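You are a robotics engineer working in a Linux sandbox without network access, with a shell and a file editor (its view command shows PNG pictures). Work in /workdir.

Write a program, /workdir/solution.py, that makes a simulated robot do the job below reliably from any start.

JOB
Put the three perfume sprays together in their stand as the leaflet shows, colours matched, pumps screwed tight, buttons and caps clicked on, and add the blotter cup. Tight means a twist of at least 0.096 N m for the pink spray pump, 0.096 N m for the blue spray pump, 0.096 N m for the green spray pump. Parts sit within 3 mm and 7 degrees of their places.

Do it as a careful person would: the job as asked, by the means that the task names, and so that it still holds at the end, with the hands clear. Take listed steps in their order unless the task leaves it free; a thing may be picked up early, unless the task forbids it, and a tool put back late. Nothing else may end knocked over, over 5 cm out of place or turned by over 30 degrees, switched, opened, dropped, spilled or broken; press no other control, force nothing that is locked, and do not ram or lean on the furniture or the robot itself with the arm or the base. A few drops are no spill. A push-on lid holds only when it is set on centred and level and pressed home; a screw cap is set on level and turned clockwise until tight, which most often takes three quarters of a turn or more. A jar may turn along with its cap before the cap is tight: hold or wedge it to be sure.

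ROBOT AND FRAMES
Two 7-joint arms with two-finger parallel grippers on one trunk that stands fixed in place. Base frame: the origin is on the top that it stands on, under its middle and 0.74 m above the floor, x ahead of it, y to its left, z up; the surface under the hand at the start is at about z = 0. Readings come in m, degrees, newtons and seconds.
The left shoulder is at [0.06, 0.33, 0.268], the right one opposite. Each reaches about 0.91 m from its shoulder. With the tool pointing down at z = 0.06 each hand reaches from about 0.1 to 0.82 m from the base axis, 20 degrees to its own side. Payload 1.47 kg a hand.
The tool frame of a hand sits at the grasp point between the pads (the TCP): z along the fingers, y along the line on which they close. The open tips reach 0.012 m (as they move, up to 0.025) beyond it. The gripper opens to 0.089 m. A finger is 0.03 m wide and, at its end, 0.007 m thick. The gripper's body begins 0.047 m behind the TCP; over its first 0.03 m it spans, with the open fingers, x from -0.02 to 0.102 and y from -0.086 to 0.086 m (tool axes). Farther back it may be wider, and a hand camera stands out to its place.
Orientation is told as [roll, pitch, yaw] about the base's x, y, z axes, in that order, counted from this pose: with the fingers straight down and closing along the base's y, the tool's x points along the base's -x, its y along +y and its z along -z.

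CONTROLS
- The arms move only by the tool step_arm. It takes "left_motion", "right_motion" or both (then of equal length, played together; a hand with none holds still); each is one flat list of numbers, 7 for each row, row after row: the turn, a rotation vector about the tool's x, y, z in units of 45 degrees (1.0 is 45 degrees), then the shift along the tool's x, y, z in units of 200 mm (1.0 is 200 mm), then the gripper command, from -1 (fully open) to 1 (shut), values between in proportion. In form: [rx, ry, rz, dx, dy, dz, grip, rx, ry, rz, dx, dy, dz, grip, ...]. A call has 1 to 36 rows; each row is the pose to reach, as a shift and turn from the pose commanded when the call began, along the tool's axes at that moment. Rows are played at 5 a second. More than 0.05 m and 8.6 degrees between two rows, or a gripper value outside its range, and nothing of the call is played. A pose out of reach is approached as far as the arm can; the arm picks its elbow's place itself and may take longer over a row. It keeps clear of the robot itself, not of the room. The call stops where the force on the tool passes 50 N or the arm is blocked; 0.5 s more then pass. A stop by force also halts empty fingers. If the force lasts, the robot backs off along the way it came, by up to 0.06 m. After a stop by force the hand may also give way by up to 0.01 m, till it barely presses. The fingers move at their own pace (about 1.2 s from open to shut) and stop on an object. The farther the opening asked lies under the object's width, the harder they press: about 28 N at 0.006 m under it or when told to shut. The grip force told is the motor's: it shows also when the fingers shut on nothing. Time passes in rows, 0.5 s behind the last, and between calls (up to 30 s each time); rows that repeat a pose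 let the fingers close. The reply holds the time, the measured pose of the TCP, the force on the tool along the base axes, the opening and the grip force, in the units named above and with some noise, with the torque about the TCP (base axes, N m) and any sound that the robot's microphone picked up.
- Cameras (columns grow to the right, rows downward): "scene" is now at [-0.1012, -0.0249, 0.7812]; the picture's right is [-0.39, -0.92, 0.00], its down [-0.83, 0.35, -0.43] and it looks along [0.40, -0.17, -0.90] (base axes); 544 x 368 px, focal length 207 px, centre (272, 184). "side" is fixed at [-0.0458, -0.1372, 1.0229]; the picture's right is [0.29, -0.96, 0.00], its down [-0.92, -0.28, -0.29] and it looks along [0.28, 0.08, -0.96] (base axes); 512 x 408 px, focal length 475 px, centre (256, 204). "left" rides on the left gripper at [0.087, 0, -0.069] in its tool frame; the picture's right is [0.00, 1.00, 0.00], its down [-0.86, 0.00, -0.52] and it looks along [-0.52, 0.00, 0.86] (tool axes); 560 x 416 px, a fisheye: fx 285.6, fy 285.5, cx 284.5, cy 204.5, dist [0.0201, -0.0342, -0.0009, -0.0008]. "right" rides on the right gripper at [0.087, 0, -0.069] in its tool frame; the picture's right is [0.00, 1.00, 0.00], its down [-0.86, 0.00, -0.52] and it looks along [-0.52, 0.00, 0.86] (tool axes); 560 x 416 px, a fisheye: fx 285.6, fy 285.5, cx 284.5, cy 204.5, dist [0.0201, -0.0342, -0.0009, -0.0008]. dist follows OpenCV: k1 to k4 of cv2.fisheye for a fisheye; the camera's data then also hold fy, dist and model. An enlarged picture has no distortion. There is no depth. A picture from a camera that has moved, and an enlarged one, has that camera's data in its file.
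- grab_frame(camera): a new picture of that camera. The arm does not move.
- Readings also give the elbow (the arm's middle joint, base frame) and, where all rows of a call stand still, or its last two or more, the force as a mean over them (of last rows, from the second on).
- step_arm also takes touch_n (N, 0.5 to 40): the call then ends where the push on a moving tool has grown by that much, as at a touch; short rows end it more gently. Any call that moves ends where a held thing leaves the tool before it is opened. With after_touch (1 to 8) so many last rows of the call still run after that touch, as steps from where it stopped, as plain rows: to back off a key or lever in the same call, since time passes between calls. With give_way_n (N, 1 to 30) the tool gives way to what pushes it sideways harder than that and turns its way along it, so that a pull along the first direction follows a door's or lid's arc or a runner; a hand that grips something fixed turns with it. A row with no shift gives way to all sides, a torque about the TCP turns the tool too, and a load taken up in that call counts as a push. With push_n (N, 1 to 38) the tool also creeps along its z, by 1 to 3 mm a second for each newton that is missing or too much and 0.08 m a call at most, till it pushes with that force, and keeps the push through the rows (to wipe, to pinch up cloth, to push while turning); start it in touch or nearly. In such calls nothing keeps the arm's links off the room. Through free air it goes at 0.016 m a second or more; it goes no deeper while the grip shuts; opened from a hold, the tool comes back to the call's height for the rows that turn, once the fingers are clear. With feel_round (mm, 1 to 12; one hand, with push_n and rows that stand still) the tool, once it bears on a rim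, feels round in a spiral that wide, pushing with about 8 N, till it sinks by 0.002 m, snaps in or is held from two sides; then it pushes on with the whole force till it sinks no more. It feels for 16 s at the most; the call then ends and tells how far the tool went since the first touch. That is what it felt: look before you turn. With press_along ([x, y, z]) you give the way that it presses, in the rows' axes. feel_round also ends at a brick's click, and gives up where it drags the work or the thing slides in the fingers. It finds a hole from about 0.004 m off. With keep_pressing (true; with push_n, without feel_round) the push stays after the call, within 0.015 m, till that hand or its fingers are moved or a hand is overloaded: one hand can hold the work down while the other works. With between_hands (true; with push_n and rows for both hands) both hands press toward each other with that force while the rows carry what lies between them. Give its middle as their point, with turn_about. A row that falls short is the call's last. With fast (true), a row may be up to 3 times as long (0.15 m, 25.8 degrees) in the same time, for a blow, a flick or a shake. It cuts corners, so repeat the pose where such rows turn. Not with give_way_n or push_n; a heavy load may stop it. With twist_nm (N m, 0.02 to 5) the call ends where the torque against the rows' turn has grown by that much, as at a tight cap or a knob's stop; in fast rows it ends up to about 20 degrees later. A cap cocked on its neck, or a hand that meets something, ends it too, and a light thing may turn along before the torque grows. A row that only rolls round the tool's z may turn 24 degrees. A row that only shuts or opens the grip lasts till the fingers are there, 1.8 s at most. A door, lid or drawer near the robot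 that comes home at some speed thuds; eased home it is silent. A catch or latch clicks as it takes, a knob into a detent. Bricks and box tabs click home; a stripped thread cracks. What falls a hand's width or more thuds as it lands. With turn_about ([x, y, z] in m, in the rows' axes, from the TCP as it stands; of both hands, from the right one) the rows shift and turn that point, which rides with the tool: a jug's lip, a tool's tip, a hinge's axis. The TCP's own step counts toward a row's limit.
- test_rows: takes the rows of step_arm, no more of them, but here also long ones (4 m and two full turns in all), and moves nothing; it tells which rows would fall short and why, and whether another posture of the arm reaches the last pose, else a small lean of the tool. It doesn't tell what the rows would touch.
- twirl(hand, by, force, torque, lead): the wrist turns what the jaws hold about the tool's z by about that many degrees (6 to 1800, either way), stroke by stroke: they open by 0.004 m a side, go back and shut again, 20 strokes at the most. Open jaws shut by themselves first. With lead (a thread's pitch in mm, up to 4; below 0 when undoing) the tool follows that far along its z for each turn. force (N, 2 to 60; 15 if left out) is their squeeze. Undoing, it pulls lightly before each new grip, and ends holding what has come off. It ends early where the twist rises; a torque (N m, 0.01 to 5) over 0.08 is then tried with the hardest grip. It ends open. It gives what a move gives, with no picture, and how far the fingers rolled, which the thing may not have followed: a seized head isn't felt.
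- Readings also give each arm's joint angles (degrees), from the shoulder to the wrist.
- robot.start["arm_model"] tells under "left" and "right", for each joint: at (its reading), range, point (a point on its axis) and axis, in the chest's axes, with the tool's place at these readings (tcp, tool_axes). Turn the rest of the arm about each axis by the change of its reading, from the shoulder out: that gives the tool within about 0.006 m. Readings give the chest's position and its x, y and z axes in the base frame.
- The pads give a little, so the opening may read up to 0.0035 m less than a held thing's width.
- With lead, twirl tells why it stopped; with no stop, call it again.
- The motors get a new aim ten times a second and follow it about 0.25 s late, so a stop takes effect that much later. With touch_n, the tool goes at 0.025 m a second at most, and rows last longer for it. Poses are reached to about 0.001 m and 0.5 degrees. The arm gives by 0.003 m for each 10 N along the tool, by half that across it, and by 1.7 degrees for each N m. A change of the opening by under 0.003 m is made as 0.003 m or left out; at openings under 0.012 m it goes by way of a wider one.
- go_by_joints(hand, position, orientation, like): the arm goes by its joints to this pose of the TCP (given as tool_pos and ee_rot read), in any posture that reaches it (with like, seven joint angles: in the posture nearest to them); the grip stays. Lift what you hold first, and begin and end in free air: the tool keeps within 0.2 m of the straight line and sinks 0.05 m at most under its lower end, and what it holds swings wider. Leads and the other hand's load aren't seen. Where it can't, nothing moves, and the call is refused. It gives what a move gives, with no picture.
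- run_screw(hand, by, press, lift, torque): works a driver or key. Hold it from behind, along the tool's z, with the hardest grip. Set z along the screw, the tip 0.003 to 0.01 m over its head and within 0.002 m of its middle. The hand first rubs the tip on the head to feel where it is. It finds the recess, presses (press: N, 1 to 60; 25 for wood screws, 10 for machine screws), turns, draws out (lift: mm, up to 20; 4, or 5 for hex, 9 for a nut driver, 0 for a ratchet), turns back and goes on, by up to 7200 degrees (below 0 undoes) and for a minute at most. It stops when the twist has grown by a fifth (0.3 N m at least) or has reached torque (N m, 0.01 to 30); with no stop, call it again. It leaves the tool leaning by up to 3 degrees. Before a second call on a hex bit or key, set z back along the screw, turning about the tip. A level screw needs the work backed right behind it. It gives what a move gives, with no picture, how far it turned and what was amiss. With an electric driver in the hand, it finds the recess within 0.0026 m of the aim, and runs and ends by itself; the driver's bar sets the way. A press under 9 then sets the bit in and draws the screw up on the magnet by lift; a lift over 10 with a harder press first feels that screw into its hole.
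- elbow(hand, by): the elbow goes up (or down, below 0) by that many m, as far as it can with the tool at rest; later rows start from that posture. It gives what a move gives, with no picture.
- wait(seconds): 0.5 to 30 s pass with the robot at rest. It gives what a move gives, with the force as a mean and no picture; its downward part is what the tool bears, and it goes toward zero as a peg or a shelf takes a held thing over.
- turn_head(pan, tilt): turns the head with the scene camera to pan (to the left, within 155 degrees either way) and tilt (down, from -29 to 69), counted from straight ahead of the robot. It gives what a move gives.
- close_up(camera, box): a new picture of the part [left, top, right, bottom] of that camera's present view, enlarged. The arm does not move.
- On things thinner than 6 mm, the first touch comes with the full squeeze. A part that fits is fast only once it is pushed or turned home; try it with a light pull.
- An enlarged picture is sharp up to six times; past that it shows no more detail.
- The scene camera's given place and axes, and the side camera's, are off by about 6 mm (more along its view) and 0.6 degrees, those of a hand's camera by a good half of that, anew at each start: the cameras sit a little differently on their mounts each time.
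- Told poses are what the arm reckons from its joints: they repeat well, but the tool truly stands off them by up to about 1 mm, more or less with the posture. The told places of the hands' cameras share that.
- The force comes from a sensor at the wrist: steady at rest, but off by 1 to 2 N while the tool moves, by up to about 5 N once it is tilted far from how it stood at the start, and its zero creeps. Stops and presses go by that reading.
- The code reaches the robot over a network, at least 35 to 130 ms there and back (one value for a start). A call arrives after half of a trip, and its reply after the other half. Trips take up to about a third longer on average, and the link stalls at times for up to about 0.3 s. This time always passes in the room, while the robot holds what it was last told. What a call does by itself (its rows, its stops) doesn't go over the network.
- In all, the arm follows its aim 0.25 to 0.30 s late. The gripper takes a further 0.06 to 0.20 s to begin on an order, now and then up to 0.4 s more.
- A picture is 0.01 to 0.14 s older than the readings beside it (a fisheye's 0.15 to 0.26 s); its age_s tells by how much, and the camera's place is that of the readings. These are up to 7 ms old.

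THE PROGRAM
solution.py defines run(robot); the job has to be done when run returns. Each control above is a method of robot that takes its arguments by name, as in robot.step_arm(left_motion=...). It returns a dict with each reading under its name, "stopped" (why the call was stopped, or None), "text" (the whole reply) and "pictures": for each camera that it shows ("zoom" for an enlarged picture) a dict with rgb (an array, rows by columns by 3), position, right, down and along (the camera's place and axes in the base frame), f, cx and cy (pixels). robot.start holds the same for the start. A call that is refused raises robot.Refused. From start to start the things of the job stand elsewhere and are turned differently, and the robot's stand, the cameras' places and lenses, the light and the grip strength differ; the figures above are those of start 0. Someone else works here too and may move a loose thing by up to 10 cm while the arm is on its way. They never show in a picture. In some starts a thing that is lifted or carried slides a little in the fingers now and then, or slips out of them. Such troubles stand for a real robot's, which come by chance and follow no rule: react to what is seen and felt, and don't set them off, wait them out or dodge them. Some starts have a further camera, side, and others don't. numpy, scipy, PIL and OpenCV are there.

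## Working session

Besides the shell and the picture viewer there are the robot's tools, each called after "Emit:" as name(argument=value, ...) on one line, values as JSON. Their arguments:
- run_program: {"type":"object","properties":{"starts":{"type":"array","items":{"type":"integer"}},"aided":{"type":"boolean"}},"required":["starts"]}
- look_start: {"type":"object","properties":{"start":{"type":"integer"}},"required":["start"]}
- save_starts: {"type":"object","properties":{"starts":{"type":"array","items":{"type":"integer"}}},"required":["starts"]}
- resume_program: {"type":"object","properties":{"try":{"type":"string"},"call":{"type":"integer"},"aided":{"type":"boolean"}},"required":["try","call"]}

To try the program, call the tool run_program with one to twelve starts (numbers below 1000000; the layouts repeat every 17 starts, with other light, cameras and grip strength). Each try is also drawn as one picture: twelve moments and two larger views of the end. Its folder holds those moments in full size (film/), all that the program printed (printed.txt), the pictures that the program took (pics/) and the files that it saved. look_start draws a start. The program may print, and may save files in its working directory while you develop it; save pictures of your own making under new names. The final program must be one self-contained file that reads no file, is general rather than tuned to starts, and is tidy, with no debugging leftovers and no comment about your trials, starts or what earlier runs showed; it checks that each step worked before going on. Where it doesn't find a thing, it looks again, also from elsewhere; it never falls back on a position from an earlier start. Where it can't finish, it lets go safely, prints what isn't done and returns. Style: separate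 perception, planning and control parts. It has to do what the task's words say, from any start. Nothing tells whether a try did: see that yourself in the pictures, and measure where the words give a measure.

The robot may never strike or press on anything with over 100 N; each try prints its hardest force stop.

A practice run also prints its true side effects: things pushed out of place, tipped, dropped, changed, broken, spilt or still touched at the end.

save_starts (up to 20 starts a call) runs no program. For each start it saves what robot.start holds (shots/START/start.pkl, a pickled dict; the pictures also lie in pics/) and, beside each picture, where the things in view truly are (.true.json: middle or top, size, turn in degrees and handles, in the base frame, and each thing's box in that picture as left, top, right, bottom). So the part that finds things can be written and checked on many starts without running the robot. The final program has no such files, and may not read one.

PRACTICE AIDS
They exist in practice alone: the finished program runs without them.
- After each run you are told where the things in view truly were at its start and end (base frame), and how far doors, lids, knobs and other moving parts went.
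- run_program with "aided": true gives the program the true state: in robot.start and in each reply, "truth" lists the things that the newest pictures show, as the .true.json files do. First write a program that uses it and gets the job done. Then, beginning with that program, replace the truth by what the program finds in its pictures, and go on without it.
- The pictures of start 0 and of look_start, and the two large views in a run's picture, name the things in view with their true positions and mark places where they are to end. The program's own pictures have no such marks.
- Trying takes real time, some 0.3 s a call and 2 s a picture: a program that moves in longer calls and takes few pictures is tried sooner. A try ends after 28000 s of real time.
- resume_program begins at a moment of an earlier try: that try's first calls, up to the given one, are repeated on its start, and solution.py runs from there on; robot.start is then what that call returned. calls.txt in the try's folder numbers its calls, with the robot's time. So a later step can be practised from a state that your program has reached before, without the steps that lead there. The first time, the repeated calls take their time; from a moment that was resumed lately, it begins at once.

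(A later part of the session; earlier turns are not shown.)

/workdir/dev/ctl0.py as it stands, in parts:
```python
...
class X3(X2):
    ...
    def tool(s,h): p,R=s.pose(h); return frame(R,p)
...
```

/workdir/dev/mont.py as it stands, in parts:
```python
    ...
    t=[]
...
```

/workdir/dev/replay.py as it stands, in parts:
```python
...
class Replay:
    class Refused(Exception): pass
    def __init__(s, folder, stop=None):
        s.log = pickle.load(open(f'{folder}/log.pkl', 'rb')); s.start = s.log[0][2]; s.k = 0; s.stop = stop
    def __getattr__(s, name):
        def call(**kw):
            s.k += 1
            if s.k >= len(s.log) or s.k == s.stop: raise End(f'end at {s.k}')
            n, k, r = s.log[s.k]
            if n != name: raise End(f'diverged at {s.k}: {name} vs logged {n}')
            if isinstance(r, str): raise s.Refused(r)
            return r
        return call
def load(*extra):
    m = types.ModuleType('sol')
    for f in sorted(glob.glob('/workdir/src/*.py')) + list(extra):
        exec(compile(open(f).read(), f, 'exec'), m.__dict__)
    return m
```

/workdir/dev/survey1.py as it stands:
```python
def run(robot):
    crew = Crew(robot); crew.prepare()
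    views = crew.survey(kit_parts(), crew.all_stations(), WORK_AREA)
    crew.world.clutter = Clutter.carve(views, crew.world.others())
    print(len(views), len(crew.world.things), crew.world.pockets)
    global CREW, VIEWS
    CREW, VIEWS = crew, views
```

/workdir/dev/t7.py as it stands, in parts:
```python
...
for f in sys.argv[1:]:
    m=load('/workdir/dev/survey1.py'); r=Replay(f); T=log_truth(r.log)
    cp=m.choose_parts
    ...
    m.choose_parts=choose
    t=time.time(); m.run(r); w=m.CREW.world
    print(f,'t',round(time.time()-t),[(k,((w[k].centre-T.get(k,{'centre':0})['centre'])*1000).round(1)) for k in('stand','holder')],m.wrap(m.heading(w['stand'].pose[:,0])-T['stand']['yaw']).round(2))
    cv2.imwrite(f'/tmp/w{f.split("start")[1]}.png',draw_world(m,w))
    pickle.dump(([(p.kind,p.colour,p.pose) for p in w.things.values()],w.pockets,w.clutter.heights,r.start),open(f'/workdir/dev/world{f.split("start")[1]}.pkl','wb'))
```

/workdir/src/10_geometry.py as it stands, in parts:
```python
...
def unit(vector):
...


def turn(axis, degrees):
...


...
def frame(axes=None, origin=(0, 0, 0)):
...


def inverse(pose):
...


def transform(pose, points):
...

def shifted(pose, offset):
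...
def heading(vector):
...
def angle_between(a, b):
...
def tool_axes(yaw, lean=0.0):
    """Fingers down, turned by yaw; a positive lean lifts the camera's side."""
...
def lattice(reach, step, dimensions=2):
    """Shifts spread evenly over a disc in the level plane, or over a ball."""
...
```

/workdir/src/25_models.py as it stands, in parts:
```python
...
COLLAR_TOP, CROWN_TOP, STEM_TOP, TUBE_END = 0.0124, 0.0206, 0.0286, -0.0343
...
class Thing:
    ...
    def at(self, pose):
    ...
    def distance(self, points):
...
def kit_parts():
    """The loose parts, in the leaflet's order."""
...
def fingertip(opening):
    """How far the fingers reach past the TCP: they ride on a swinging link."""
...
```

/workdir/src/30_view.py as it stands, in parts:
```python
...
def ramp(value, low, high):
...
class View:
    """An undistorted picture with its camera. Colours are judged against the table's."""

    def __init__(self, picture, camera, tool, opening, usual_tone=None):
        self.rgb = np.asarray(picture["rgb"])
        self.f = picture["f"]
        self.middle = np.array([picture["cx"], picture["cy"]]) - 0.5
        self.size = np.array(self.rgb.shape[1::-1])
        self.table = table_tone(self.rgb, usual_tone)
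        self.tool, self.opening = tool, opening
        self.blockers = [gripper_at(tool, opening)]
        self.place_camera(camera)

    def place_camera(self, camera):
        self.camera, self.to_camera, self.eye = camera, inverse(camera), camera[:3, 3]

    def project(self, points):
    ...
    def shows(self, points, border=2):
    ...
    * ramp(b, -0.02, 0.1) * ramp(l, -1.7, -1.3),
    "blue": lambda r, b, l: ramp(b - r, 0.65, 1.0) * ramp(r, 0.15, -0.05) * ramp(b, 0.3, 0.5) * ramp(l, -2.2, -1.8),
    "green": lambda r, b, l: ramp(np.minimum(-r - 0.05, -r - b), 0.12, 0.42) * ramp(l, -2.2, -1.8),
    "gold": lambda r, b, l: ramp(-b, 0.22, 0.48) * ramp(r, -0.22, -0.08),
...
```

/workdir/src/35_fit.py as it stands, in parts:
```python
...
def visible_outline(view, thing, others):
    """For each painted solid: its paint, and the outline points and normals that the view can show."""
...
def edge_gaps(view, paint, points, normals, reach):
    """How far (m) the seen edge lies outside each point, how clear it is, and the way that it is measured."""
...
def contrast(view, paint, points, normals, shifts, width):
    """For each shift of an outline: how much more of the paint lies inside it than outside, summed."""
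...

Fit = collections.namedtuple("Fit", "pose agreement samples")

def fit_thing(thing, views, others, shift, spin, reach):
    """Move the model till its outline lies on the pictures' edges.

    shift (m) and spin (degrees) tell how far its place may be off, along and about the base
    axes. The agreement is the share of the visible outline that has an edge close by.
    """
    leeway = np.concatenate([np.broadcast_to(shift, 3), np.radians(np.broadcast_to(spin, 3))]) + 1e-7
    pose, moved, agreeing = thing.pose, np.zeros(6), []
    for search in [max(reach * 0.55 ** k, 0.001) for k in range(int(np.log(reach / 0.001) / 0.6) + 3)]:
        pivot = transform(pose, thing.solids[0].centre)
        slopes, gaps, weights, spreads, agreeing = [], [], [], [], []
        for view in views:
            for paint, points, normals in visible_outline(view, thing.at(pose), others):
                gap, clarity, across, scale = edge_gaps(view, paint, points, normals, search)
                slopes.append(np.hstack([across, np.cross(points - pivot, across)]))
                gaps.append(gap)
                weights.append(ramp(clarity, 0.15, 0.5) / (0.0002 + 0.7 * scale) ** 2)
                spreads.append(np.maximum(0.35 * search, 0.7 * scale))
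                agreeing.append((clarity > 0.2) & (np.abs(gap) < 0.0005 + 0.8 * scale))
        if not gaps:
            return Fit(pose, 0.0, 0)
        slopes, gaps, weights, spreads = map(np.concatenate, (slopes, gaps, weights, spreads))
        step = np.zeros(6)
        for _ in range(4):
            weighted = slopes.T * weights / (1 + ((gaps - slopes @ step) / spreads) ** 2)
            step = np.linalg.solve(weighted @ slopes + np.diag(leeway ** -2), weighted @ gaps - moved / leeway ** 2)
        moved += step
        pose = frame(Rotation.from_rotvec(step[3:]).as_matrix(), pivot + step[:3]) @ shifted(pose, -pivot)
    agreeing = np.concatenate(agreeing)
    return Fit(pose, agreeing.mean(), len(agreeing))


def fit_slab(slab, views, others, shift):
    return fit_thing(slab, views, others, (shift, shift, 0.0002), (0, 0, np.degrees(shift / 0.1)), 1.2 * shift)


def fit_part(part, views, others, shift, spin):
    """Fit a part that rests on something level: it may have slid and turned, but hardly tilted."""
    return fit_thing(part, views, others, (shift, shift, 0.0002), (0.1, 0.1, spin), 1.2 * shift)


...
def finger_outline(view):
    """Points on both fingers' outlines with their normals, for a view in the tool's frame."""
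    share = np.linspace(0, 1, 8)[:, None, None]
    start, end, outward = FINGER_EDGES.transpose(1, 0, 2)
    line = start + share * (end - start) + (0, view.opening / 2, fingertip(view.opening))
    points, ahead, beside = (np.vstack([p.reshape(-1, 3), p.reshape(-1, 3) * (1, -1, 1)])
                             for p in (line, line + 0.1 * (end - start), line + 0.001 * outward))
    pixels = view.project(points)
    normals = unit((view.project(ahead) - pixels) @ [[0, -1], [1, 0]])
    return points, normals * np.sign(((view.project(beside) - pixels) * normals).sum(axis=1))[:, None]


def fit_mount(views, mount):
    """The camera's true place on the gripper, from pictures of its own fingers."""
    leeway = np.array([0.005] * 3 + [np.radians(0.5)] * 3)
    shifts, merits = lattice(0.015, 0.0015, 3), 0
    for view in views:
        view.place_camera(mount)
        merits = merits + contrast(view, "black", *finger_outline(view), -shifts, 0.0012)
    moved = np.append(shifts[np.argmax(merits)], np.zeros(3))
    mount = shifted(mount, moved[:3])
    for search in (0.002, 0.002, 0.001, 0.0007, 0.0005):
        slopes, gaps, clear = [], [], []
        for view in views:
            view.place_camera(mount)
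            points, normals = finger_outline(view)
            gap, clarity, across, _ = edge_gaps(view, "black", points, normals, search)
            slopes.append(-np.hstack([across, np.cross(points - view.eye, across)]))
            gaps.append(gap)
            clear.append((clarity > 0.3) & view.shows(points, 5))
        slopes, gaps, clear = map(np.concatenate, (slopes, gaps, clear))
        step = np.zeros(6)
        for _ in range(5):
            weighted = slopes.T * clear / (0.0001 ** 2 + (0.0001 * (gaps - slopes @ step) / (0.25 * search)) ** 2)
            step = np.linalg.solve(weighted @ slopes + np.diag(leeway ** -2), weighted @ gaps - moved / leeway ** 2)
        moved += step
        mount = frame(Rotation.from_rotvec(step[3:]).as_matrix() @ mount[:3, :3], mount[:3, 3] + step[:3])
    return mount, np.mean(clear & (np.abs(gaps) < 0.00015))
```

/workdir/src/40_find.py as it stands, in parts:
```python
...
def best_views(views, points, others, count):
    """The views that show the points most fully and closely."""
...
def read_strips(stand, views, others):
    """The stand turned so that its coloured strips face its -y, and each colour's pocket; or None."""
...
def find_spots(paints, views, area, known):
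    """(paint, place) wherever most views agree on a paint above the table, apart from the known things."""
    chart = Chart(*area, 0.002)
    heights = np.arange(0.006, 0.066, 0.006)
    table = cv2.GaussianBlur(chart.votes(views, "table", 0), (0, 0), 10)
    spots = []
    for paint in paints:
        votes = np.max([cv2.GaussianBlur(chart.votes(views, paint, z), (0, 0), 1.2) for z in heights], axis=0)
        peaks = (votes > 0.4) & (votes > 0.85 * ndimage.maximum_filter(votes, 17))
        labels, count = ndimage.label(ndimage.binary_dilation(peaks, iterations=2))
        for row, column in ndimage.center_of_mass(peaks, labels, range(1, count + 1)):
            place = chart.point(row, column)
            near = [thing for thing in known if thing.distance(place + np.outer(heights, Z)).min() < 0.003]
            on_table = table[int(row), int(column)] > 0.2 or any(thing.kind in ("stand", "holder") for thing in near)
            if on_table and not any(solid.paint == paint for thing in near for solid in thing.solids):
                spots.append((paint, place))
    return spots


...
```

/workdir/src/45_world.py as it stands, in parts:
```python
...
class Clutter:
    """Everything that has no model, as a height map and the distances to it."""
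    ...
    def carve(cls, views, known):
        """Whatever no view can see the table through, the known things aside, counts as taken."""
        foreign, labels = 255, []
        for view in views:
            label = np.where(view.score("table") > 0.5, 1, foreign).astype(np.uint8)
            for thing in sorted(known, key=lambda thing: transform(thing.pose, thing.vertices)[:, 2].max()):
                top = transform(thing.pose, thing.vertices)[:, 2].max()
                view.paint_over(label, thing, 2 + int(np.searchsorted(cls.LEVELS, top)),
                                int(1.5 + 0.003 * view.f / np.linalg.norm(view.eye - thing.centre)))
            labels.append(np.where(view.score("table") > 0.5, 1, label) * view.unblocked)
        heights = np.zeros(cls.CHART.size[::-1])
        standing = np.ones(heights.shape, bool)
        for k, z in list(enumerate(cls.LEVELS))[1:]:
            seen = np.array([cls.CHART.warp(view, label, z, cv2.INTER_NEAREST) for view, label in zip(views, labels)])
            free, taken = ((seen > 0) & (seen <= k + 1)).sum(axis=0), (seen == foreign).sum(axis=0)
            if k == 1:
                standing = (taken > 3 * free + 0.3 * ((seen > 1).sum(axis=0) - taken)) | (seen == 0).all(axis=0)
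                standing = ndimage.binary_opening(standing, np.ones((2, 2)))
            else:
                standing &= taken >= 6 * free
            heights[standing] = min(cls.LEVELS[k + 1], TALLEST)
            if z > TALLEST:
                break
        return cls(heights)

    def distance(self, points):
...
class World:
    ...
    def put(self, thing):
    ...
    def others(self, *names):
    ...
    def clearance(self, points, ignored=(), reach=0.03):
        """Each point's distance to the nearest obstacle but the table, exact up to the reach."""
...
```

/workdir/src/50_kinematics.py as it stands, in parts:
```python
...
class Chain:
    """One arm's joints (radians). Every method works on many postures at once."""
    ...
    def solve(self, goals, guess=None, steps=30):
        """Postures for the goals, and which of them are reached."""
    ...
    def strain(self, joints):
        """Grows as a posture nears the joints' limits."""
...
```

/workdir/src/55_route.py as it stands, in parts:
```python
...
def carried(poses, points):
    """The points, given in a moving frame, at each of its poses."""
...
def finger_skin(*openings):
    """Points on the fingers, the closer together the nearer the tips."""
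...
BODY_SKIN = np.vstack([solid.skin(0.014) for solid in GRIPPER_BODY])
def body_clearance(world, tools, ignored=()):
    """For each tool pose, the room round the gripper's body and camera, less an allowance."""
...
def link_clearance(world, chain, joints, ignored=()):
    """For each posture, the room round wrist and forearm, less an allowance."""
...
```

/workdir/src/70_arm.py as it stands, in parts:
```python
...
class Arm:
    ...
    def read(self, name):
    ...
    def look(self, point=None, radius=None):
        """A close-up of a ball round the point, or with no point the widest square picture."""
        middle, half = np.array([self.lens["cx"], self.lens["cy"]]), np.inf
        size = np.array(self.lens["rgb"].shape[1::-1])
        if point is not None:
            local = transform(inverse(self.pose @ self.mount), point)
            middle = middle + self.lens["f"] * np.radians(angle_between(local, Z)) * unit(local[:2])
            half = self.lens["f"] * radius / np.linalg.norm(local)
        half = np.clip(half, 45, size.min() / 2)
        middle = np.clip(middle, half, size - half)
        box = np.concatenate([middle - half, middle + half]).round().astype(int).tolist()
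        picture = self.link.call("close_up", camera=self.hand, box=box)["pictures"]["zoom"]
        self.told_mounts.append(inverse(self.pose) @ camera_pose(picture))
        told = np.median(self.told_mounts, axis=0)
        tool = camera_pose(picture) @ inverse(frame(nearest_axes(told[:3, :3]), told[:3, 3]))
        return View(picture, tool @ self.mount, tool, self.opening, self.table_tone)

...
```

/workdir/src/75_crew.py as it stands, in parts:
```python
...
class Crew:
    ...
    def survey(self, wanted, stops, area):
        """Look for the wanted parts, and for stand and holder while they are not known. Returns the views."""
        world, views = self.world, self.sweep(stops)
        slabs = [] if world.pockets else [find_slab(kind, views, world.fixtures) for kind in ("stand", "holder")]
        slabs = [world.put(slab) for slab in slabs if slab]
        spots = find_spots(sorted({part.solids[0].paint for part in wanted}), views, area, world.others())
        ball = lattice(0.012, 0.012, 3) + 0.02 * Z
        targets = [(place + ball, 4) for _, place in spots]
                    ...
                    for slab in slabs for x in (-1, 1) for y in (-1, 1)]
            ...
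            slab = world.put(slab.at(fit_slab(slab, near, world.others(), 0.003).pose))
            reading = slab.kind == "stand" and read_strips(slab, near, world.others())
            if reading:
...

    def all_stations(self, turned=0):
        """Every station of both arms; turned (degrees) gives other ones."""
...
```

View /workdir/dev/a.png

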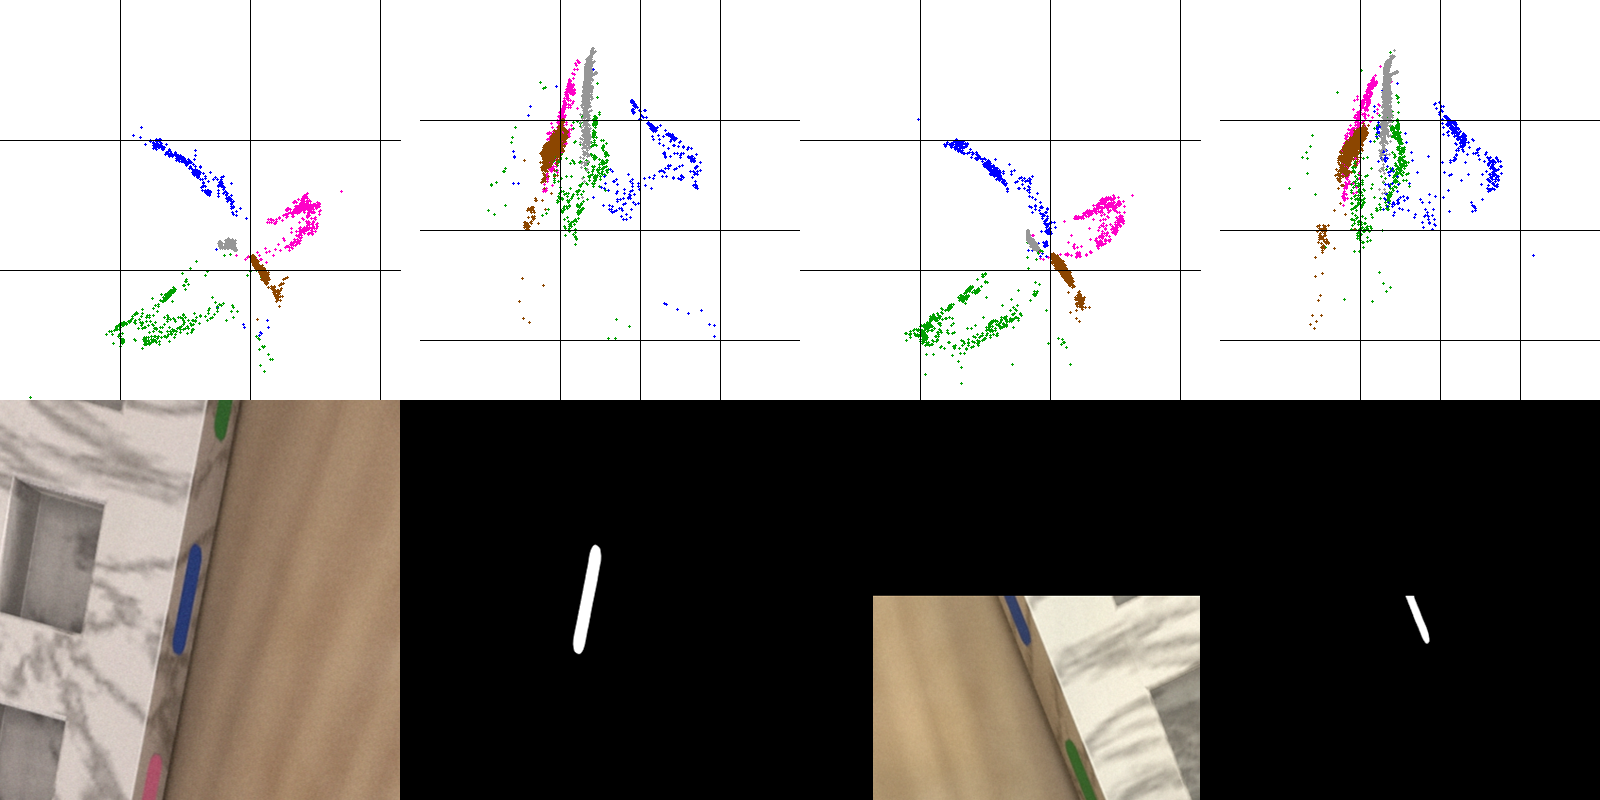

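```bash
cd /workdir && python3 - <<'E'
p='/workdir/src/30_view.py'; s=open(p).read()
s=s.replace('''    "blue": lambda r, b, l: ramp(b - r, 0.65, 1.0) * ramp(r, 0.15, -0.05) * ramp(b, 0.3, 0.5) * ramp(l, -2.2, -1.8),
''','''    "blue": lambda r, b, l: ramp(r, 0.18, 0.05) * np.maximum(
        ramp(b - r, 0.65, 1.0) * ramp(b, 0.3, 0.5) * ramp(l, -2.2, -1.8),
        0.38 * ramp(b + 0.5 * r - 0.2 * np.clip(l, -0.8, 0.3), 0.24, 0.34) * ramp(l, -1.4, -1.1)),
''')
s=s.replace('''    def __init__(self, picture, camera, tool, opening, usual_tone=None):''','''    def __init__(self, picture, hand, tool, mount, opening, usual_tone):''')
s=s.replace("self.tool, self.opening = tool, opening","self.hand, self.tool, self.opening = hand, tool, opening")
s=s.replace('''        self.place_camera(camera)

    def place_camera(self, camera):
        self.camera, self.to_camera, self.eye = camera, inverse(camera), camera[:3, 3]
''','''        self.set_mount(mount)

    def set_mount(self, mount):
        self.camera = self.tool @ mount
        self.to_camera, self.eye = inverse(self.camera), self.camera[:3, 3]
''')
open(p,'w').write(s)

p='/workdir/src/35_fit.py'; s=open(p).read()
s=s.replace('''Fit = collections''','''def robust_step(slopes, gaps, weights, spreads, leeway, moved=0):
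    """The change that best closes the gaps. Gaps far beyond their spreads count for little."""
    step = np.zeros(len(leeway))
    for _ in range(5):
        weighted = slopes.T * weights / (1 + ((gaps - slopes @ step) / spreads) ** 2)
        step = np.linalg.solve(weighted @ slopes + np.diag(leeway ** -2), weighted @ gaps - moved / leeway ** 2)
    return step


def nudged(pose, step, pivot):
    """The pose turned by step[3:] about the pivot and shifted by step[:3]."""
    return frame(Rotation.from_rotvec(step[3:]).as_matrix(), pivot + step[:3]) @ shifted(pose, -pivot)


Fit = collections''')
a=s.index("        slopes, gaps, weights, spreads = map(np.concatenate"); b=s.index("    agreeing = np.concatenate(agreeing)")
s=s[:a]+'''        step = robust_step(*map(np.concatenate, (slopes, gaps, weights, spreads)), leeway, moved)
        moved += step
        pose = nudged(pose, step, pivot)
'''+s[b:]
s=s.replace("(np.abs(gap) < 0.0005 + 0.8 * scale)","(np.abs(gap) < 0.0003 + 0.8 * scale + 0.002 * scale * view.f)")
s=s.replace("max(reach * 0.55 ** k, 0.001) for k in range(int(np.log(reach / 0.001) / 0.6) + 3)]:","max(reach * 0.55 ** k, 0.0015) for k in range(int(np.log(reach / 0.001) / 0.6) + 3)]:")
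s=s.replace('''    """Points on both fingers' outlines with their normals, for a view in the tool's frame."""''','''    """Points on both fingers' outlines, with their normals in the picture."""''')
s=s.replace("points, ahead, beside = (np.vstack([p.reshape(-1, 3), p.reshape(-1, 3) * (1, -1, 1)])","points, ahead, beside = (transform(view.tool, np.vstack([p.reshape(-1, 3), p.reshape(-1, 3) * (1, -1, 1)]))")
a=s.index("def fit_mount(")
s=s[:a]+'''def fit_mount(views, mount):
    """The camera's true place on the gripper, from pictures of its own fingers, and how well they agree."""
    leeway = np.array([0.005] * 3 + [np.radians(0.4)] * 3)
    shifts, merits = lattice(0.015, 0.0015, 3), 0
    for view in views:
        view.set_mount(mount)
        merits = merits + contrast(view, "black", *finger_outline(view), -shifts @ view.tool[:3, :3].T, 0.0012)
    moved = np.append(shifts[np.argmax(merits)], np.zeros(3))
    mount = shifted(mount, moved[:3])
    for search in (0.002, 0.002, 0.001, 0.0007, 0.0005):
        slopes, gaps, clear = [], [], []
        for view in views:
            view.set_mount(mount)
            points, normals = finger_outline(view)
            gap, clarity, across, _ = edge_gaps(view, "black", points, normals, search)
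            slopes.append(-np.hstack([across @ view.tool[:3, :3], np.cross(points - view.eye, across) @ view.tool[:3, :3]]))
            gaps.append(gap)
            clear.append((clarity > 0.3) & view.shows(points, 5))
        slopes, gaps, clear = map(np.concatenate, (slopes, gaps, clear))
        step = robust_step(slopes, gaps, clear / 0.0001 ** 2, 0.25 * search, leeway, moved)
        moved += step
        mount = nudged(mount, step, mount[:3, 3])
    return mount, np.mean(clear & (np.abs(gaps) < 0.00015))


def refine_mount(views, mount, things, others):
    """The mount, turned about the fingertips so that one hand's views of the things agree best."""
    pivot = 0.012 * Z
    slopes, gaps, weights = [], [], []
    for view, (k, thing) in itertools.product(views, enumerate(things)):
        for paint, points, normals in visible_outline(view, thing, others) if view.shows(thing.centre) else []:
            gap, clarity, across, scale = edge_gaps(view, paint, points, normals, 0.003)
            slope = np.zeros((len(points), len(things) + 1, 3))
            slope[:, k] = across
            slope[:, -1] = -np.cross(points - transform(view.tool, pivot), across) @ view.tool[:3, :3]
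            slopes.append(slope.reshape(len(points), -1))
            gaps.append(gap)
            weights.append(ramp(clarity, 0.15, 0.5) / (0.002 + 2 * scale) ** 2)
    if not gaps:
        return mount
    leeway = np.array([0.003, 0.003, 0.0005] * len(things) + [np.radians(0.4)] * 3)
    step = robust_step(*map(np.concatenate, (slopes, gaps, weights)), 0.001, leeway)
    return nudged(mount, np.append(np.zeros(3), step[-3:]), pivot)
'''
open(p,'w').write(s)

p='/workdir/src/70_arm.py'; s=open(p).read()
s=s.replace("View(picture, tool @ self.mount, tool, self.opening, self.table_tone)","View(picture, self.hand, tool, self.mount, self.opening, self.table_tone)")
open(p,'w').write(s)

p='/workdir/src/45_world.py'; s=open(p).read()
s=s.replace("        return cls(heights)\n","        return cls(ndimage.grey_closing(heights, 3) if True else heights)\n".replace(" if True else heights",""))
open(p,'w').write(s)

p='/workdir/src/40_find.py'; s=open(p).read()
s=s.replace('''            if on_table and not any(solid.paint == paint for thing in near for solid in thing.solids):''','''            if on_table and not any(solid.paint == paint or thing.kind == "mast" for thing in near for solid in thing.solids):''')
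open(p,'w').write(s)

p='/workdir/src/75_crew.py'; s=open(p).read()
s=s.replace("read_strips(slab, near, world.others())","read_strips(slab, near, world.others(slab.name))")
s=s.replace('''    def all_stations(''','''    def map_table(self, views):
        """Make the views agree with each other, then measure all things again and map the rest."""
        world = self.world
        for arm in self.arms.values():
            own = [view for view in views if view.hand == arm.hand]
            arm.mount = refine_mount(own, arm.mount, list(world.things.values()), world.others())
            for view in own:
                view.set_mount(arm.mount)
        for thing in list(world.things.values()):
            slab = thing.kind in ("stand", "holder")
            points = transform(thing.pose, thing.vertices[::4])
            near = [view for view in views if view.shows(points).any()] if slab else best_views(
                views, points, world.others(thing.name), 6)
            fit = fit_slab(thing, near, world.others(), 0.003) if slab else fit_part(thing, near, world.others(), 0.003, 5)
            world.put(thing.at(fit.pose))
        world.clutter = Clutter.carve(views, world.others())

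    def all_stations(''')
open(p,'w').write(s)
p='/workdir/dev/survey1.py'; s=open(p).read()
s=s.replace("    crew.world.clutter = Clutter.carve(views, crew.world.others())\n","    crew.map_table(views)\n")
open(p,'w').write(s)
p='/workdir/dev/t7.py'; s=open(p).read()
s=s.replace("    t=time.time(); m.run","""    rm=m.refine_mount
    def rf(v,mo,*a):
        x=rm(v,mo,*a); print('  turn',np.degrees(m.Rotation.from_matrix(x[:3,:3]@mo[:3,:3].T).as_rotvec()).round(2)); return x
    m.refine_mount=rf
    t=time.time(); m.run""")
s=s.replace("    cv2.imwrite(f'/tmp/w","    E=np.array([p.centre-T[p.name]['centre'] for p in w.things.values() if p.name in T])*1000; print('  err mean',E.mean(0).round(1),'rms',np.sqrt((E**2).mean(0)).round(1),'max',np.abs(E).max(0).round(1))\n    cv2.imwrite(f'/tmp/w")
open(p,'w').write(s)
p='/workdir/dev/replay.py'; s=open(p).read()
s=s.replace("            n, k, r = s.log[s.k]\n","""            n, k, r = s.log[s.k]
            if name == 'close_up' and s.loose:
                j = s.k
                while j > 0 and s.log[j - 1][0] == 'close_up': j -= 1
                near = []
                while j < len(s.log) and s.log[j][0] == 'close_up': near.append(j); j += 1
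                if not near: s.k -= 1; return s.last
                s.k = near[-1] - 1
                s.last = s.log[min(near, key=lambda j: sum(abs(a - b) for a, b in zip(s.log[j][1]['box'], kw['box'])))][2]; return s.last
            while s.loose and n == 'close_up':
                s.k += 1; n, k, r = s.log[s.k]
""").replace("def __init__(s, folder, stop=None):","def __init__(s, folder, stop=None, loose=False):\n        s.loose = loose")
open(p,'w').write(s)
E
sed -i 's/Replay(f)/Replay(f,loose=True)/' dev/t7.py
export OMP_NUM_THREADS=1; (python3 dev/t7.py runs/018_start29 runs/018_start33 > /tmp/a.txt 2>&1 &  python3 dev/t7.py runs/018_start25 runs/018_start22 > /tmp/b.txt 2>&1; wait); cat /tmp/a.txt /tmp/b.txt
```

```text
pcap 0.99/0.47; ppump 0.98/0.45; gpump 0.97/0.51; gbottle 0.95/0.61; bpump 0.94/0.56; pbottle 0.93/0.30; bcap 0.91/0.62; pbutton 0.90/0.78; bbottle 0.90/0.29; gcap 0.89/0.70; bbutton 0.87/0.76; gbutton 0.84/0.65; ccup 0.71/0.40
  turn [-0.1   0.06  0.01]
  turn [-0.08  0.11  0.01]
134 15 {'pink': -0.093, 'blue': -0.031, 'green': 0.031}
runs/018_start29 t 25 [('stand', array([-0.3,  0.3, -0.7])), ('holder', array([ 0.5,  0.1, -0.5]))] -0.32
  err mean [ 0.1 -0.  -0.9] rms [0.4 0.3 1. ] max [0.7 0.5 1.8]
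pbutton 1.00/0.81 e[-0.6  1.9 -0.1]; bpump 0.98/0.42 e[-1.1  2.1  1.9]; gpump 0.98/0.45 e[-0.5  2.   1.4]; pcap 0.97/0.47; gcap 0.91/0.65; bcap 0.89/0.75; ppump 0.88/0.54 e[-0.8  3.   1.1]; bbottle 0.88/0.35; bbutton 0.83/0.75; pbottle 0.78/0.41; gbutton 0.78/0.73 e[-2.2  2.4 -0.7]; gbottle 0.78/0.29; ccup 0.73/0.29 e[-1.6  2.  -0.7]
  turn [-0.    0.04 -0.09]
  turn [-0.21  0.01 -0.07]
151 15 {'pink': -0.093, 'blue': -0.031, 'green': 0.031}
runs/018_start33 t 25 [('stand', array([-1. ,  0.3, -0.5])), ('holder', array([ 319.5, -189. ,   24.9]))] 0.06
  err mean [-0.6  0.8 -0. ] rms [0.7 1.  0.6] max [1.1 1.7 1.1]
pcap 1.00/0.49; pbutton 1.00/0.82; ppump 1.00/0.35; gbutton 1.00/0.76; bbutton 1.00/0.82; gpump 0.99/0.41; bpump 0.99/0.66; bbottle 0.99/0.38; bcap 0.99/0.62; pbottle 0.97/0.51; gcap 0.91/0.69; ccup 0.87/0.37; gbottle 0.86/0.36
  turn [-0.01  0.04 -0.06]
  turn [-0.05  0.09 -0.04]
179 15 {'pink': -0.093, 'blue': -0.031, 'green': 0.031}
runs/018_start25 t 28 [('stand', array([ 0. ,  0.6, -0.2])), ('holder', array([ 0.2,  0.5, -0.4]))] 0.01
  err mean [ 0.3  0.1 -0.1] rms [0.4 0.4 0.3] max [1.  0.9 1. ]
bpump 1.00/0.50; bcap 0.99/0.77; gcap 0.97/0.61; bbottle 0.97/0.32; gbutton 0.96/0.82; pbottle 0.94/0.31; pbutton 0.90/0.70; ppump 0.89/0.53; pcap 0.84/0.39; bbutton 0.82/0.68; gpump 0.80/0.45; gbottle 0.80/0.34; ccup 0.75/0.42
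  turn [0.08 0.02 0.05]
  turn [-0.06 -0.03 -0.02]
144 15 {'pink': -0.093, 'blue': -0.031, 'green': 0.031}
runs/018_start22 t 23 [('stand', array([ 1. , -0.4, -0.4])), ('holder', array([ 1. , -0.3, -0.5]))] 0.23
  err mean [ 0.6 -0.1 -0.5] rms [0.9 0.6 0.7] max [1.8 1.2 1.9]
```

```bash
cd /workdir && python3 - <<'E'
p='/workdir/src/35_fit.py'; s=open(p).read()
s=s.replace("agreeing.append((clarity > 0.2) & (np.abs(gap) < 0.0003 + 0.8 * scale + 0.002 * scale * view.f))","agreeing.append((clarity > 0.2) * ramp(np.abs(gap) / (0.0003 + (0.8 + 0.002 * view.f) * scale), 1.6, 0.4))")
s=s.replace("(shift, shift, 0.0002), (0, 0, np","(shift, shift, 0), (0, 0, np").replace("(shift, shift, 0.0002), (0.1, 0.1, spin)","(shift, shift, 0), (0, 0, spin)")
s=s.replace("it may have slid and turned, but hardly tilted.","it may have slid and turned.")
open(p,'w').write(s)
E
cat > src/60_grasp.py <<'E'


# ----------------------------------------------------------------------------
# Planning: how to hold a part where it lies and where it is to go
# ----------------------------------------------------------------------------

SPINS = np.array([frame(turn(Z, angle)) for angle in range(0, 360, 15)])
LEANS = tuple(range(-165, 181, 15))
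ALL_ROUND = tuple(range(len(SPINS)))
UPWARD = np.outer((0.04, 0.09, 0.15), Z)

# Where the pads may bear: a stretch along the part's axis, the width there, the spins that suit, and a cost.
GRIP_SITES = {
    "bottle": [(0.022, 0.05, 0.0238, (0, 12), 0), (0.022, 0.05, 0.0358, (6, 18), 0.1)],
    "pump": [(0, COLLAR_TOP, 0.0242, ALL_ROUND, 0), (COLLAR_TOP, CROWN_TOP, 0.0168, ALL_ROUND, 2.5)],
    "button": [(0, 0.013, 0.013, ALL_ROUND, 0)],
    "cap": [(0, 0.027, 0.024, ALL_ROUND, 0)],
    "cup": [(0.022, 0.052, 0.0336, ALL_ROUND, 0)],
}

# pose: the tool in the part's frame, before it is spun about the part's axis
Grip = collections.namedtuple("Grip", "cost lean pose width spins")
# empty, loaded: the ways out from the tool's pose, as offsets, without and with the part
Hold = collections.namedtuple("Hold", "cost tool opening empty loaded")
Transfer = collections.namedtuple("Transfer", "cost hand grip pick place")


def grip_pose(lean, height, width, across, depth):
    """The tool's pose at which the part's axis, at this height, lies so far across the pads and so deep in them."""
    axes = tool_axes(0, lean)
    return frame(axes, height * Z - axes @ (across, 0, fingertip(width) - depth))


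@functools.lru_cache(maxsize=None)
def grips_for(kind):
    """Every sound way to hold this kind of part; the more of it lies well inside the pads, the cheaper."""
    part, grips = Thing(kind, pose=frame()), []
    for (low, high, width, spins, cost), lean in itertools.product(GRIP_SITES[kind], LEANS):
        line = np.outer(np.linspace(low, high, 20), Z)
        skin = np.vstack([finger_skin(width), BODY_SKIN + 0.003 * Z])
        for across, depth in itertools.product(np.arange(-4, 5) * 0.003, (1.5, 3, 4.5, 6, 7.5, 9, 10.5, 13, 16)):
            pose = grip_pose(lean, (low + high) / 2, width, across, depth / 1000)
            x, _, z = transform(inverse(pose), line).T
            inside = ramp(np.abs(x), 0.0145, 0.010) * ramp(fingertip(width) - z, 0.0005, 0.005)
            borne = inside.mean() * (high - low) / min(high - low, 0.022)
            if borne > 0.4 and part.distance(transform(pose, skin)).min() > -0.0002:
                grips.append(Grip(cost + 2.5 * (1 - min(borne, 1)) + 25 * abs(across) + 0.01 * abs(depth - 11),
                                  lean, pose, width, spins))
    return grips


class Berth:
    """The ways in which one arm can hold a part at one pose.

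    With a lift the part gets there straight down from that high; without, it has to be got out.
    """

    def __init__(self, world, chain, part, vetoes, lift=None):
        self.world, self.chain, self.part, self.vetoes, self.lift = world, chain, part, vetoes, lift
        self.ignored = (part.name,)
        self.load = transform(part.pose, np.vstack([solid.skin(0.004) for solid in part.solids]))
        self.rough, self.holds = {}, {}

    def rate(self, grips):
        """Rate posture, tilt and view for each lean and spin; the exact place in the pads hardly bears on them."""
        samples = {}
        for grip in sorted(grips, key=lambda grip: -grip.cost):
            samples[grip.lean] = grip.pose
        tools = np.concatenate([self.part.pose @ SPINS @ pose for pose in samples.values()])
        tilt = np.degrees(np.arccos(np.clip(-tools[:, 2, 2], -1, 1)))
        sight = tools[:, :3, :3] @ unit((0.087, 0, -0.085))
        costs = 0.5 * (tilt / 45) ** 2 + 1.2 * ramp(sight[:, 2], 0.55, 0.1)
        live = np.flatnonzero(tilt < 92)
        live = live[body_clearance(self.world, tools[live], self.ignored) > -0.012] if len(live) else live
        rough = np.full(len(tools), np.inf)
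        if len(live):
            joints, reached = self.chain.solve(tools[live])
            room = link_clearance(self.world, self.chain, joints, self.ignored)
            rough[live] = np.where(reached & (room > 0), costs[live] + self.chain.strain(joints)
                                   + ramp(room, 0.02, 0) ** 2 + self.blocked(tools[live]), np.inf)
        for veto in self.vetoes:
            alike = np.einsum("nij,ij->n", tools[:, :3, :3], veto[:3, :3]) > 1 + 2 * np.cos(np.radians(25))
            rough[alike & (np.linalg.norm(tools[:, :3, 3] - veto[:3, 3], axis=1) < 0.05)] = np.inf
        self.rough.update(zip(samples, rough.reshape(len(samples), -1)))
        return self

    def blocked(self, tools):
        """A cost for each tool pose from which the camera can't see the part."""
        eyes = carried(tools, np.array([(0.087, 0, -0.069)]))
        middle = transform(self.part.pose, self.part.solids[0].centre)
        rays = middle + unit(eyes - middle) * np.arange(0.015, 0.09, 0.005)[:, None]
        return ramp(self.world.clearance(rays, self.ignored).min(axis=1), 0.005, -0.002) * 1.5

    def bound(self, grip):
        return self.rough[grip.lean][list(grip.spins)].min()

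    def finger_room(self, tools, opening, around_part):
        """The room round the fingers at each tool pose; none where they come too near the table."""
        points = carried(tools, finger_skin(opening))
        room = self.world.clearance(points, self.ignored, 0.01).min(axis=1)
        if around_part:
            room = np.minimum(room, self.part.distance(points).min(axis=1) + 0.001)
        return np.where(points[..., 2].min(axis=1) > 0.0018, room, -1)

    def way_out(self, tool, opening, ways, loaded):
        """The roomiest of the ways (lists of offsets), earlier ones preferred, with its cost."""
        best = (np.inf, None)
        for k, way in enumerate(ways):
            corners = [np.zeros(3), *way]
            offsets = np.vstack([np.linspace(a, b, 2 + int(np.linalg.norm(b - a) / 0.008))[1:]
                                 for a, b in zip(corners, corners[1:])] + [way[-1] + UPWARD])
            tools = np.array([shifted(tool, offset) for offset in offsets])
            room = self.finger_room(tools, opening, not loaded).min()
            if room > 0.0012 and loaded and not self.lift:
                room = min(room, 0.002 + self.world.clearance(self.load + offsets[:, None], self.ignored, 0.01).min())
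            if room > 0.0012 and body_clearance(self.world, tools, self.ignored).min() > 0:
                best = min(best, (crowding(room) + 0.3 * min(k, 2), way), key=lambda option: option[0])
            if best[0] < 0.3 * (k + 1):
                break
        return best

    def hold(self, grip, bound=np.inf):
        """The best spin, opening and ways in and out for this grip; None if there is none within the bound."""
        spins = np.array([k for k in grip.spins if self.rough[grip.lean][k] < bound], int)
        tools = self.part.pose @ SPINS[spins] @ grip.pose
        if len(spins):
            room = self.finger_room(tools, grip.width, False)
            spins, tools = spins[room > 0.0012], tools[room > 0.0012]
        if not len(spins):
            return None
        body = body_clearance(self.world, tools, self.ignored)
        costs = np.where(body > 0, self.rough[grip.lean][spins] + ramp(body, 0.015, 0) ** 2, np.inf)
        options = []
        for opening in (grip.width + 0.014, grip.width + 0.006) if grip.width else (0.0,):
            room = self.finger_room(tools, opening, bool(grip.width))
            options += [(cost, crowding(free), tool, opening) for cost, free, tool in zip(costs, room, tools)]
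        best = None
        for cost, tight, tool, opening in sorted(options, key=lambda option: option[0] + option[1]):
            if cost + tight >= bound:
                break
            level = [unit(way * (1, 1, 0)) for way in (-tool[:3, 2], tool[:3, 0], -tool[:3, 0], tool[:3, 1], -tool[:3, 1])]
            ways = [[-0.06 * tool[:3, 2]], [0.06 * Z]] + [[0.04 * way, 0.04 * way + 0.03 * Z] for way in level[:3]]
            empty_cost, empty = self.way_out(tool, opening, ways, False)
            if cost + max(tight, empty_cost) >= bound:
                continue
            ways = [[(self.lift or 0.06) * Z]]
            if not self.lift:
                ways += [[0.003 * Z, 0.003 * Z + 0.035 * way, 0.06 * Z + 0.035 * way] for way in level]
            loaded_cost, loaded = self.way_out(tool, grip.width, ways, True)
            cost += max(tight, empty_cost, loaded_cost)
            if cost < bound:
                best, bound = Hold(cost, tool, opening, empty, loaded), cost
        return best


def crowding(room):
    return 2.5 * ramp(room, 0.007, 0.0012) ** 2 if room > 0.0012 else np.inf


def plan_transfer(world, chains, part, goals, vetoes, bound=14.0):
    """The cheapest way to take the part to one of the goals, each (pose, lift, cost); or None.

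    chains maps each hand to its arm and a cost of using it; vetoes to poses that it has failed at.
    """
    grips, options = grips_for(part.kind), []
    for hand, (chain, hand_cost) in chains.items():
        source = Berth(world, chain, part, vetoes[hand]).rate(grips)
        usable = [grip for grip in grips if np.isfinite(source.bound(grip))]
        for pose, lift, goal_cost in goals if usable else []:
            target = Berth(world, chain, part.at(pose), vetoes[hand], lift).rate(usable)
            options += [(hand_cost + goal_cost + grip.cost, source.bound(grip), target.bound(grip), hand, grip, source, target)
                        for grip in usable]
    best, picks = None, {}
    for cost, least_pick, least_place, hand, grip, source, target in sorted(options, key=lambda option: sum(option[:3])):
        if cost + least_pick + least_place >= bound - 0.05:
            break
        key = (hand, id(grip))
        if key not in picks:
            picks[key] = source.hold(grip, bound - grip.cost)
        pick = picks[key]
        place = pick and target.hold(grip, bound - cost - pick.cost)
        if place:
            best = Transfer(cost + pick.cost + place.cost, hand, grip, pick, place)
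            bound = best.cost
    return best
E
cat >> dev/data.py <<'E'
def world_of(m,s):
    th,pockets,h,start=pickle.load(open(f'/workdir/dev/world{s}.pkl','rb'))
    chains={k:m.Chain(start,k) for k in m.HANDS}; w=m.World([c.shoulder for c in chains.values()]); w.pockets=pockets; w.clutter=m.Clutter(h)
    for k,c,p in th: w.put(m.Thing(k,c,p))
    return w,chains
E
cat > dev/t9.py <<'E'
import sys,time; sys.path.insert(0,'/workdir/dev')
from data import *
m=load(); Z=m.Z
t=time.time(); print([len(m.grips_for(k)) for k in m.GRIP_SITES],time.time()-t)
def desc(h): return f"c{h.cost:.1f} tilt{m.angle_between(h.tool[:3,2],-Z):.0f} cam{m.heading(h.tool[:3,0]):.0f} o{h.opening*1000:.0f} e{len(h.empty)}{'v' if h.empty[0][2]>.059 else ''} l{len(h.loaded)}"
for s in sys.argv[1:]:
    w,ch=world_of(m,s)
    for p in m.kit_parts():
        p=w[p.name]; x=w.pockets.get(p.colour,m.CUP_POCKET)
        z,lift,home={'bottle':(0,.028,0),'cup':(0,.028,0),'pump':(.0583,.045,.0523),'button':(.0523+.025,.018,.0523+.0206),'cap':(.0523+.0145,.031,.0523+.0124)}[p.kind]
        at=lambda z: w['stand'].pose@m.frame(origin=(x,0,.012+z))
        goals=[(at(z+g),lift-g,g*400) for g in ((0,.002,.004) if p.kind=='pump' else (0,))]
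        t=time.time(); r=m.plan_transfer(w,{h:(c,0) for h,c in ch.items()},p,goals,{'left':[],'right':[]})
        if r is None: print(s,p.name,'NONE',round(time.time()-t,1))
        elif r.cost>2.2 or p.kind=='pump' or time.time()-t>3: 
            g=r.grip; c=m.transform(m.inverse(g.pose),p.solids[0].centre); print(s,p.name,r.hand,f"{r.cost:.1f} grip c{g.cost:.1f} lean{g.lean} w{g.width*1000:.0f} u{c[0]*1000:.0f} v{(m.fingertip(g.width)-c[2])*1000:.0f} gap{((r.place.tool@m.inverse(g.pose))[2,3]-.012-z)*1000:.0f} |",desc(r.pick),'|',desc(r.place),f't{time.time()-t:.1f}',flush=True)
        w.put(p.at(at(home)))
E
export OMP_NUM_THREADS=1; (python3 dev/t9.py 29 33 > /tmp/a.txt 2>&1 &  python3 dev/t9.py 25 22 > /tmp/b.txt 2>&1; wait); cat /tmp/a.txt /tmp/b.txt
```

```text
[3444, 1724, 1682, 1718, 1726] 2.3518495559692383
29 pink pump NONE 3.2
29 blue pump left 5.5 grip c1.6 lean75 w24 u-9 v3 gap-1 | c1.2 tilt15 cam-169 o38 e1 l1 | c2.7 tilt75 cam50 o38 e1 l1 t2.6
29 green pump NONE 3.4
29 pink button left 2.2 grip c1.7 lean-15 w13 u3 v2 gap-1 | c0.3 tilt15 cam5 o27 e1 l1 | c0.2 tilt15 cam-40 o27 e1 l1 t0.8
33 pink pump NONE 0.9
33 blue pump left 7.1 grip c1.6 lean-75 w24 u12 v5 gap3 | c0.4 tilt15 cam174 o38 e1 l1 | c3.5 tilt75 cam-133 o38 e1 l1 t5.8
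33 green pump left 5.1 grip c0.3 lean75 w24 u-6 v6 gap-1 | c1.3 tilt15 cam-80 o38 e1v l1 | c3.4 tilt75 cam62 o38 e1 l1 t2.0
[3444, 1724, 1682, 1718, 1726] 2.375361680984497
25 pink pump NONE 0.8
25 blue pump NONE 0.8
25 green pump right 5.6 grip c0.5 lean75 w24 u-3 v5 gap2 | c2.1 tilt15 cam-34 o30 e1v l1 | c2.2 tilt75 cam75 o38 e1 l1 t3.5
25 pink button left 2.6 grip c1.4 lean-15 w13 u6 v3 gap-0 | c0.9 tilt15 cam87 o27 e1 l1 | c0.2 tilt15 cam30 o27 e1 l1 t0.5
25 blue button right 2.7 grip c1.8 lean30 w13 u-12 v3 gap-0 | c0.6 tilt30 cam-174 o27 e1 l1 | c0.4 tilt30 cam75 o27 e1 l1 t0.7
22 green bottle right 2.6 grip c0.1 lean-30 w36 u5 v2 gap-0 | c1.1 tilt30 cam64 o50 e1 l1 | c1.4 tilt30 cam5 o50 e1 l1 t1.9
22 pink pump right 6.0 grip c0.7 lean75 w24 u-6 v4 gap-0 | c0.8 tilt15 cam162 o38 e1 l1 | c4.6 tilt75 cam125 o38 e1 l1 t1.8
22 blue pump NONE 1.6
22 green pump left 4.1 grip c0.7 lean75 w24 u-6 v4 gap-0 | c0.5 tilt15 cam65 o38 e1 l1 | c2.9 tilt75 cam65 o38 e1 l1 t2.6
22 pink button left 2.9 grip c1.8 lean-15 w13 u9 v2 gap-0 | c0.9 tilt15 cam53 o27 e1 l3 | c0.2 tilt15 cam-40 o27 e1 l1 t1.1
22 blue button right 2.3 grip c1.5 lean-15 w13 u9 v3 gap-0 | c0.5 tilt15 cam165 o27 e1 l1 | c0.2 tilt15 cam50 o27 e1 l1 t3.1
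```

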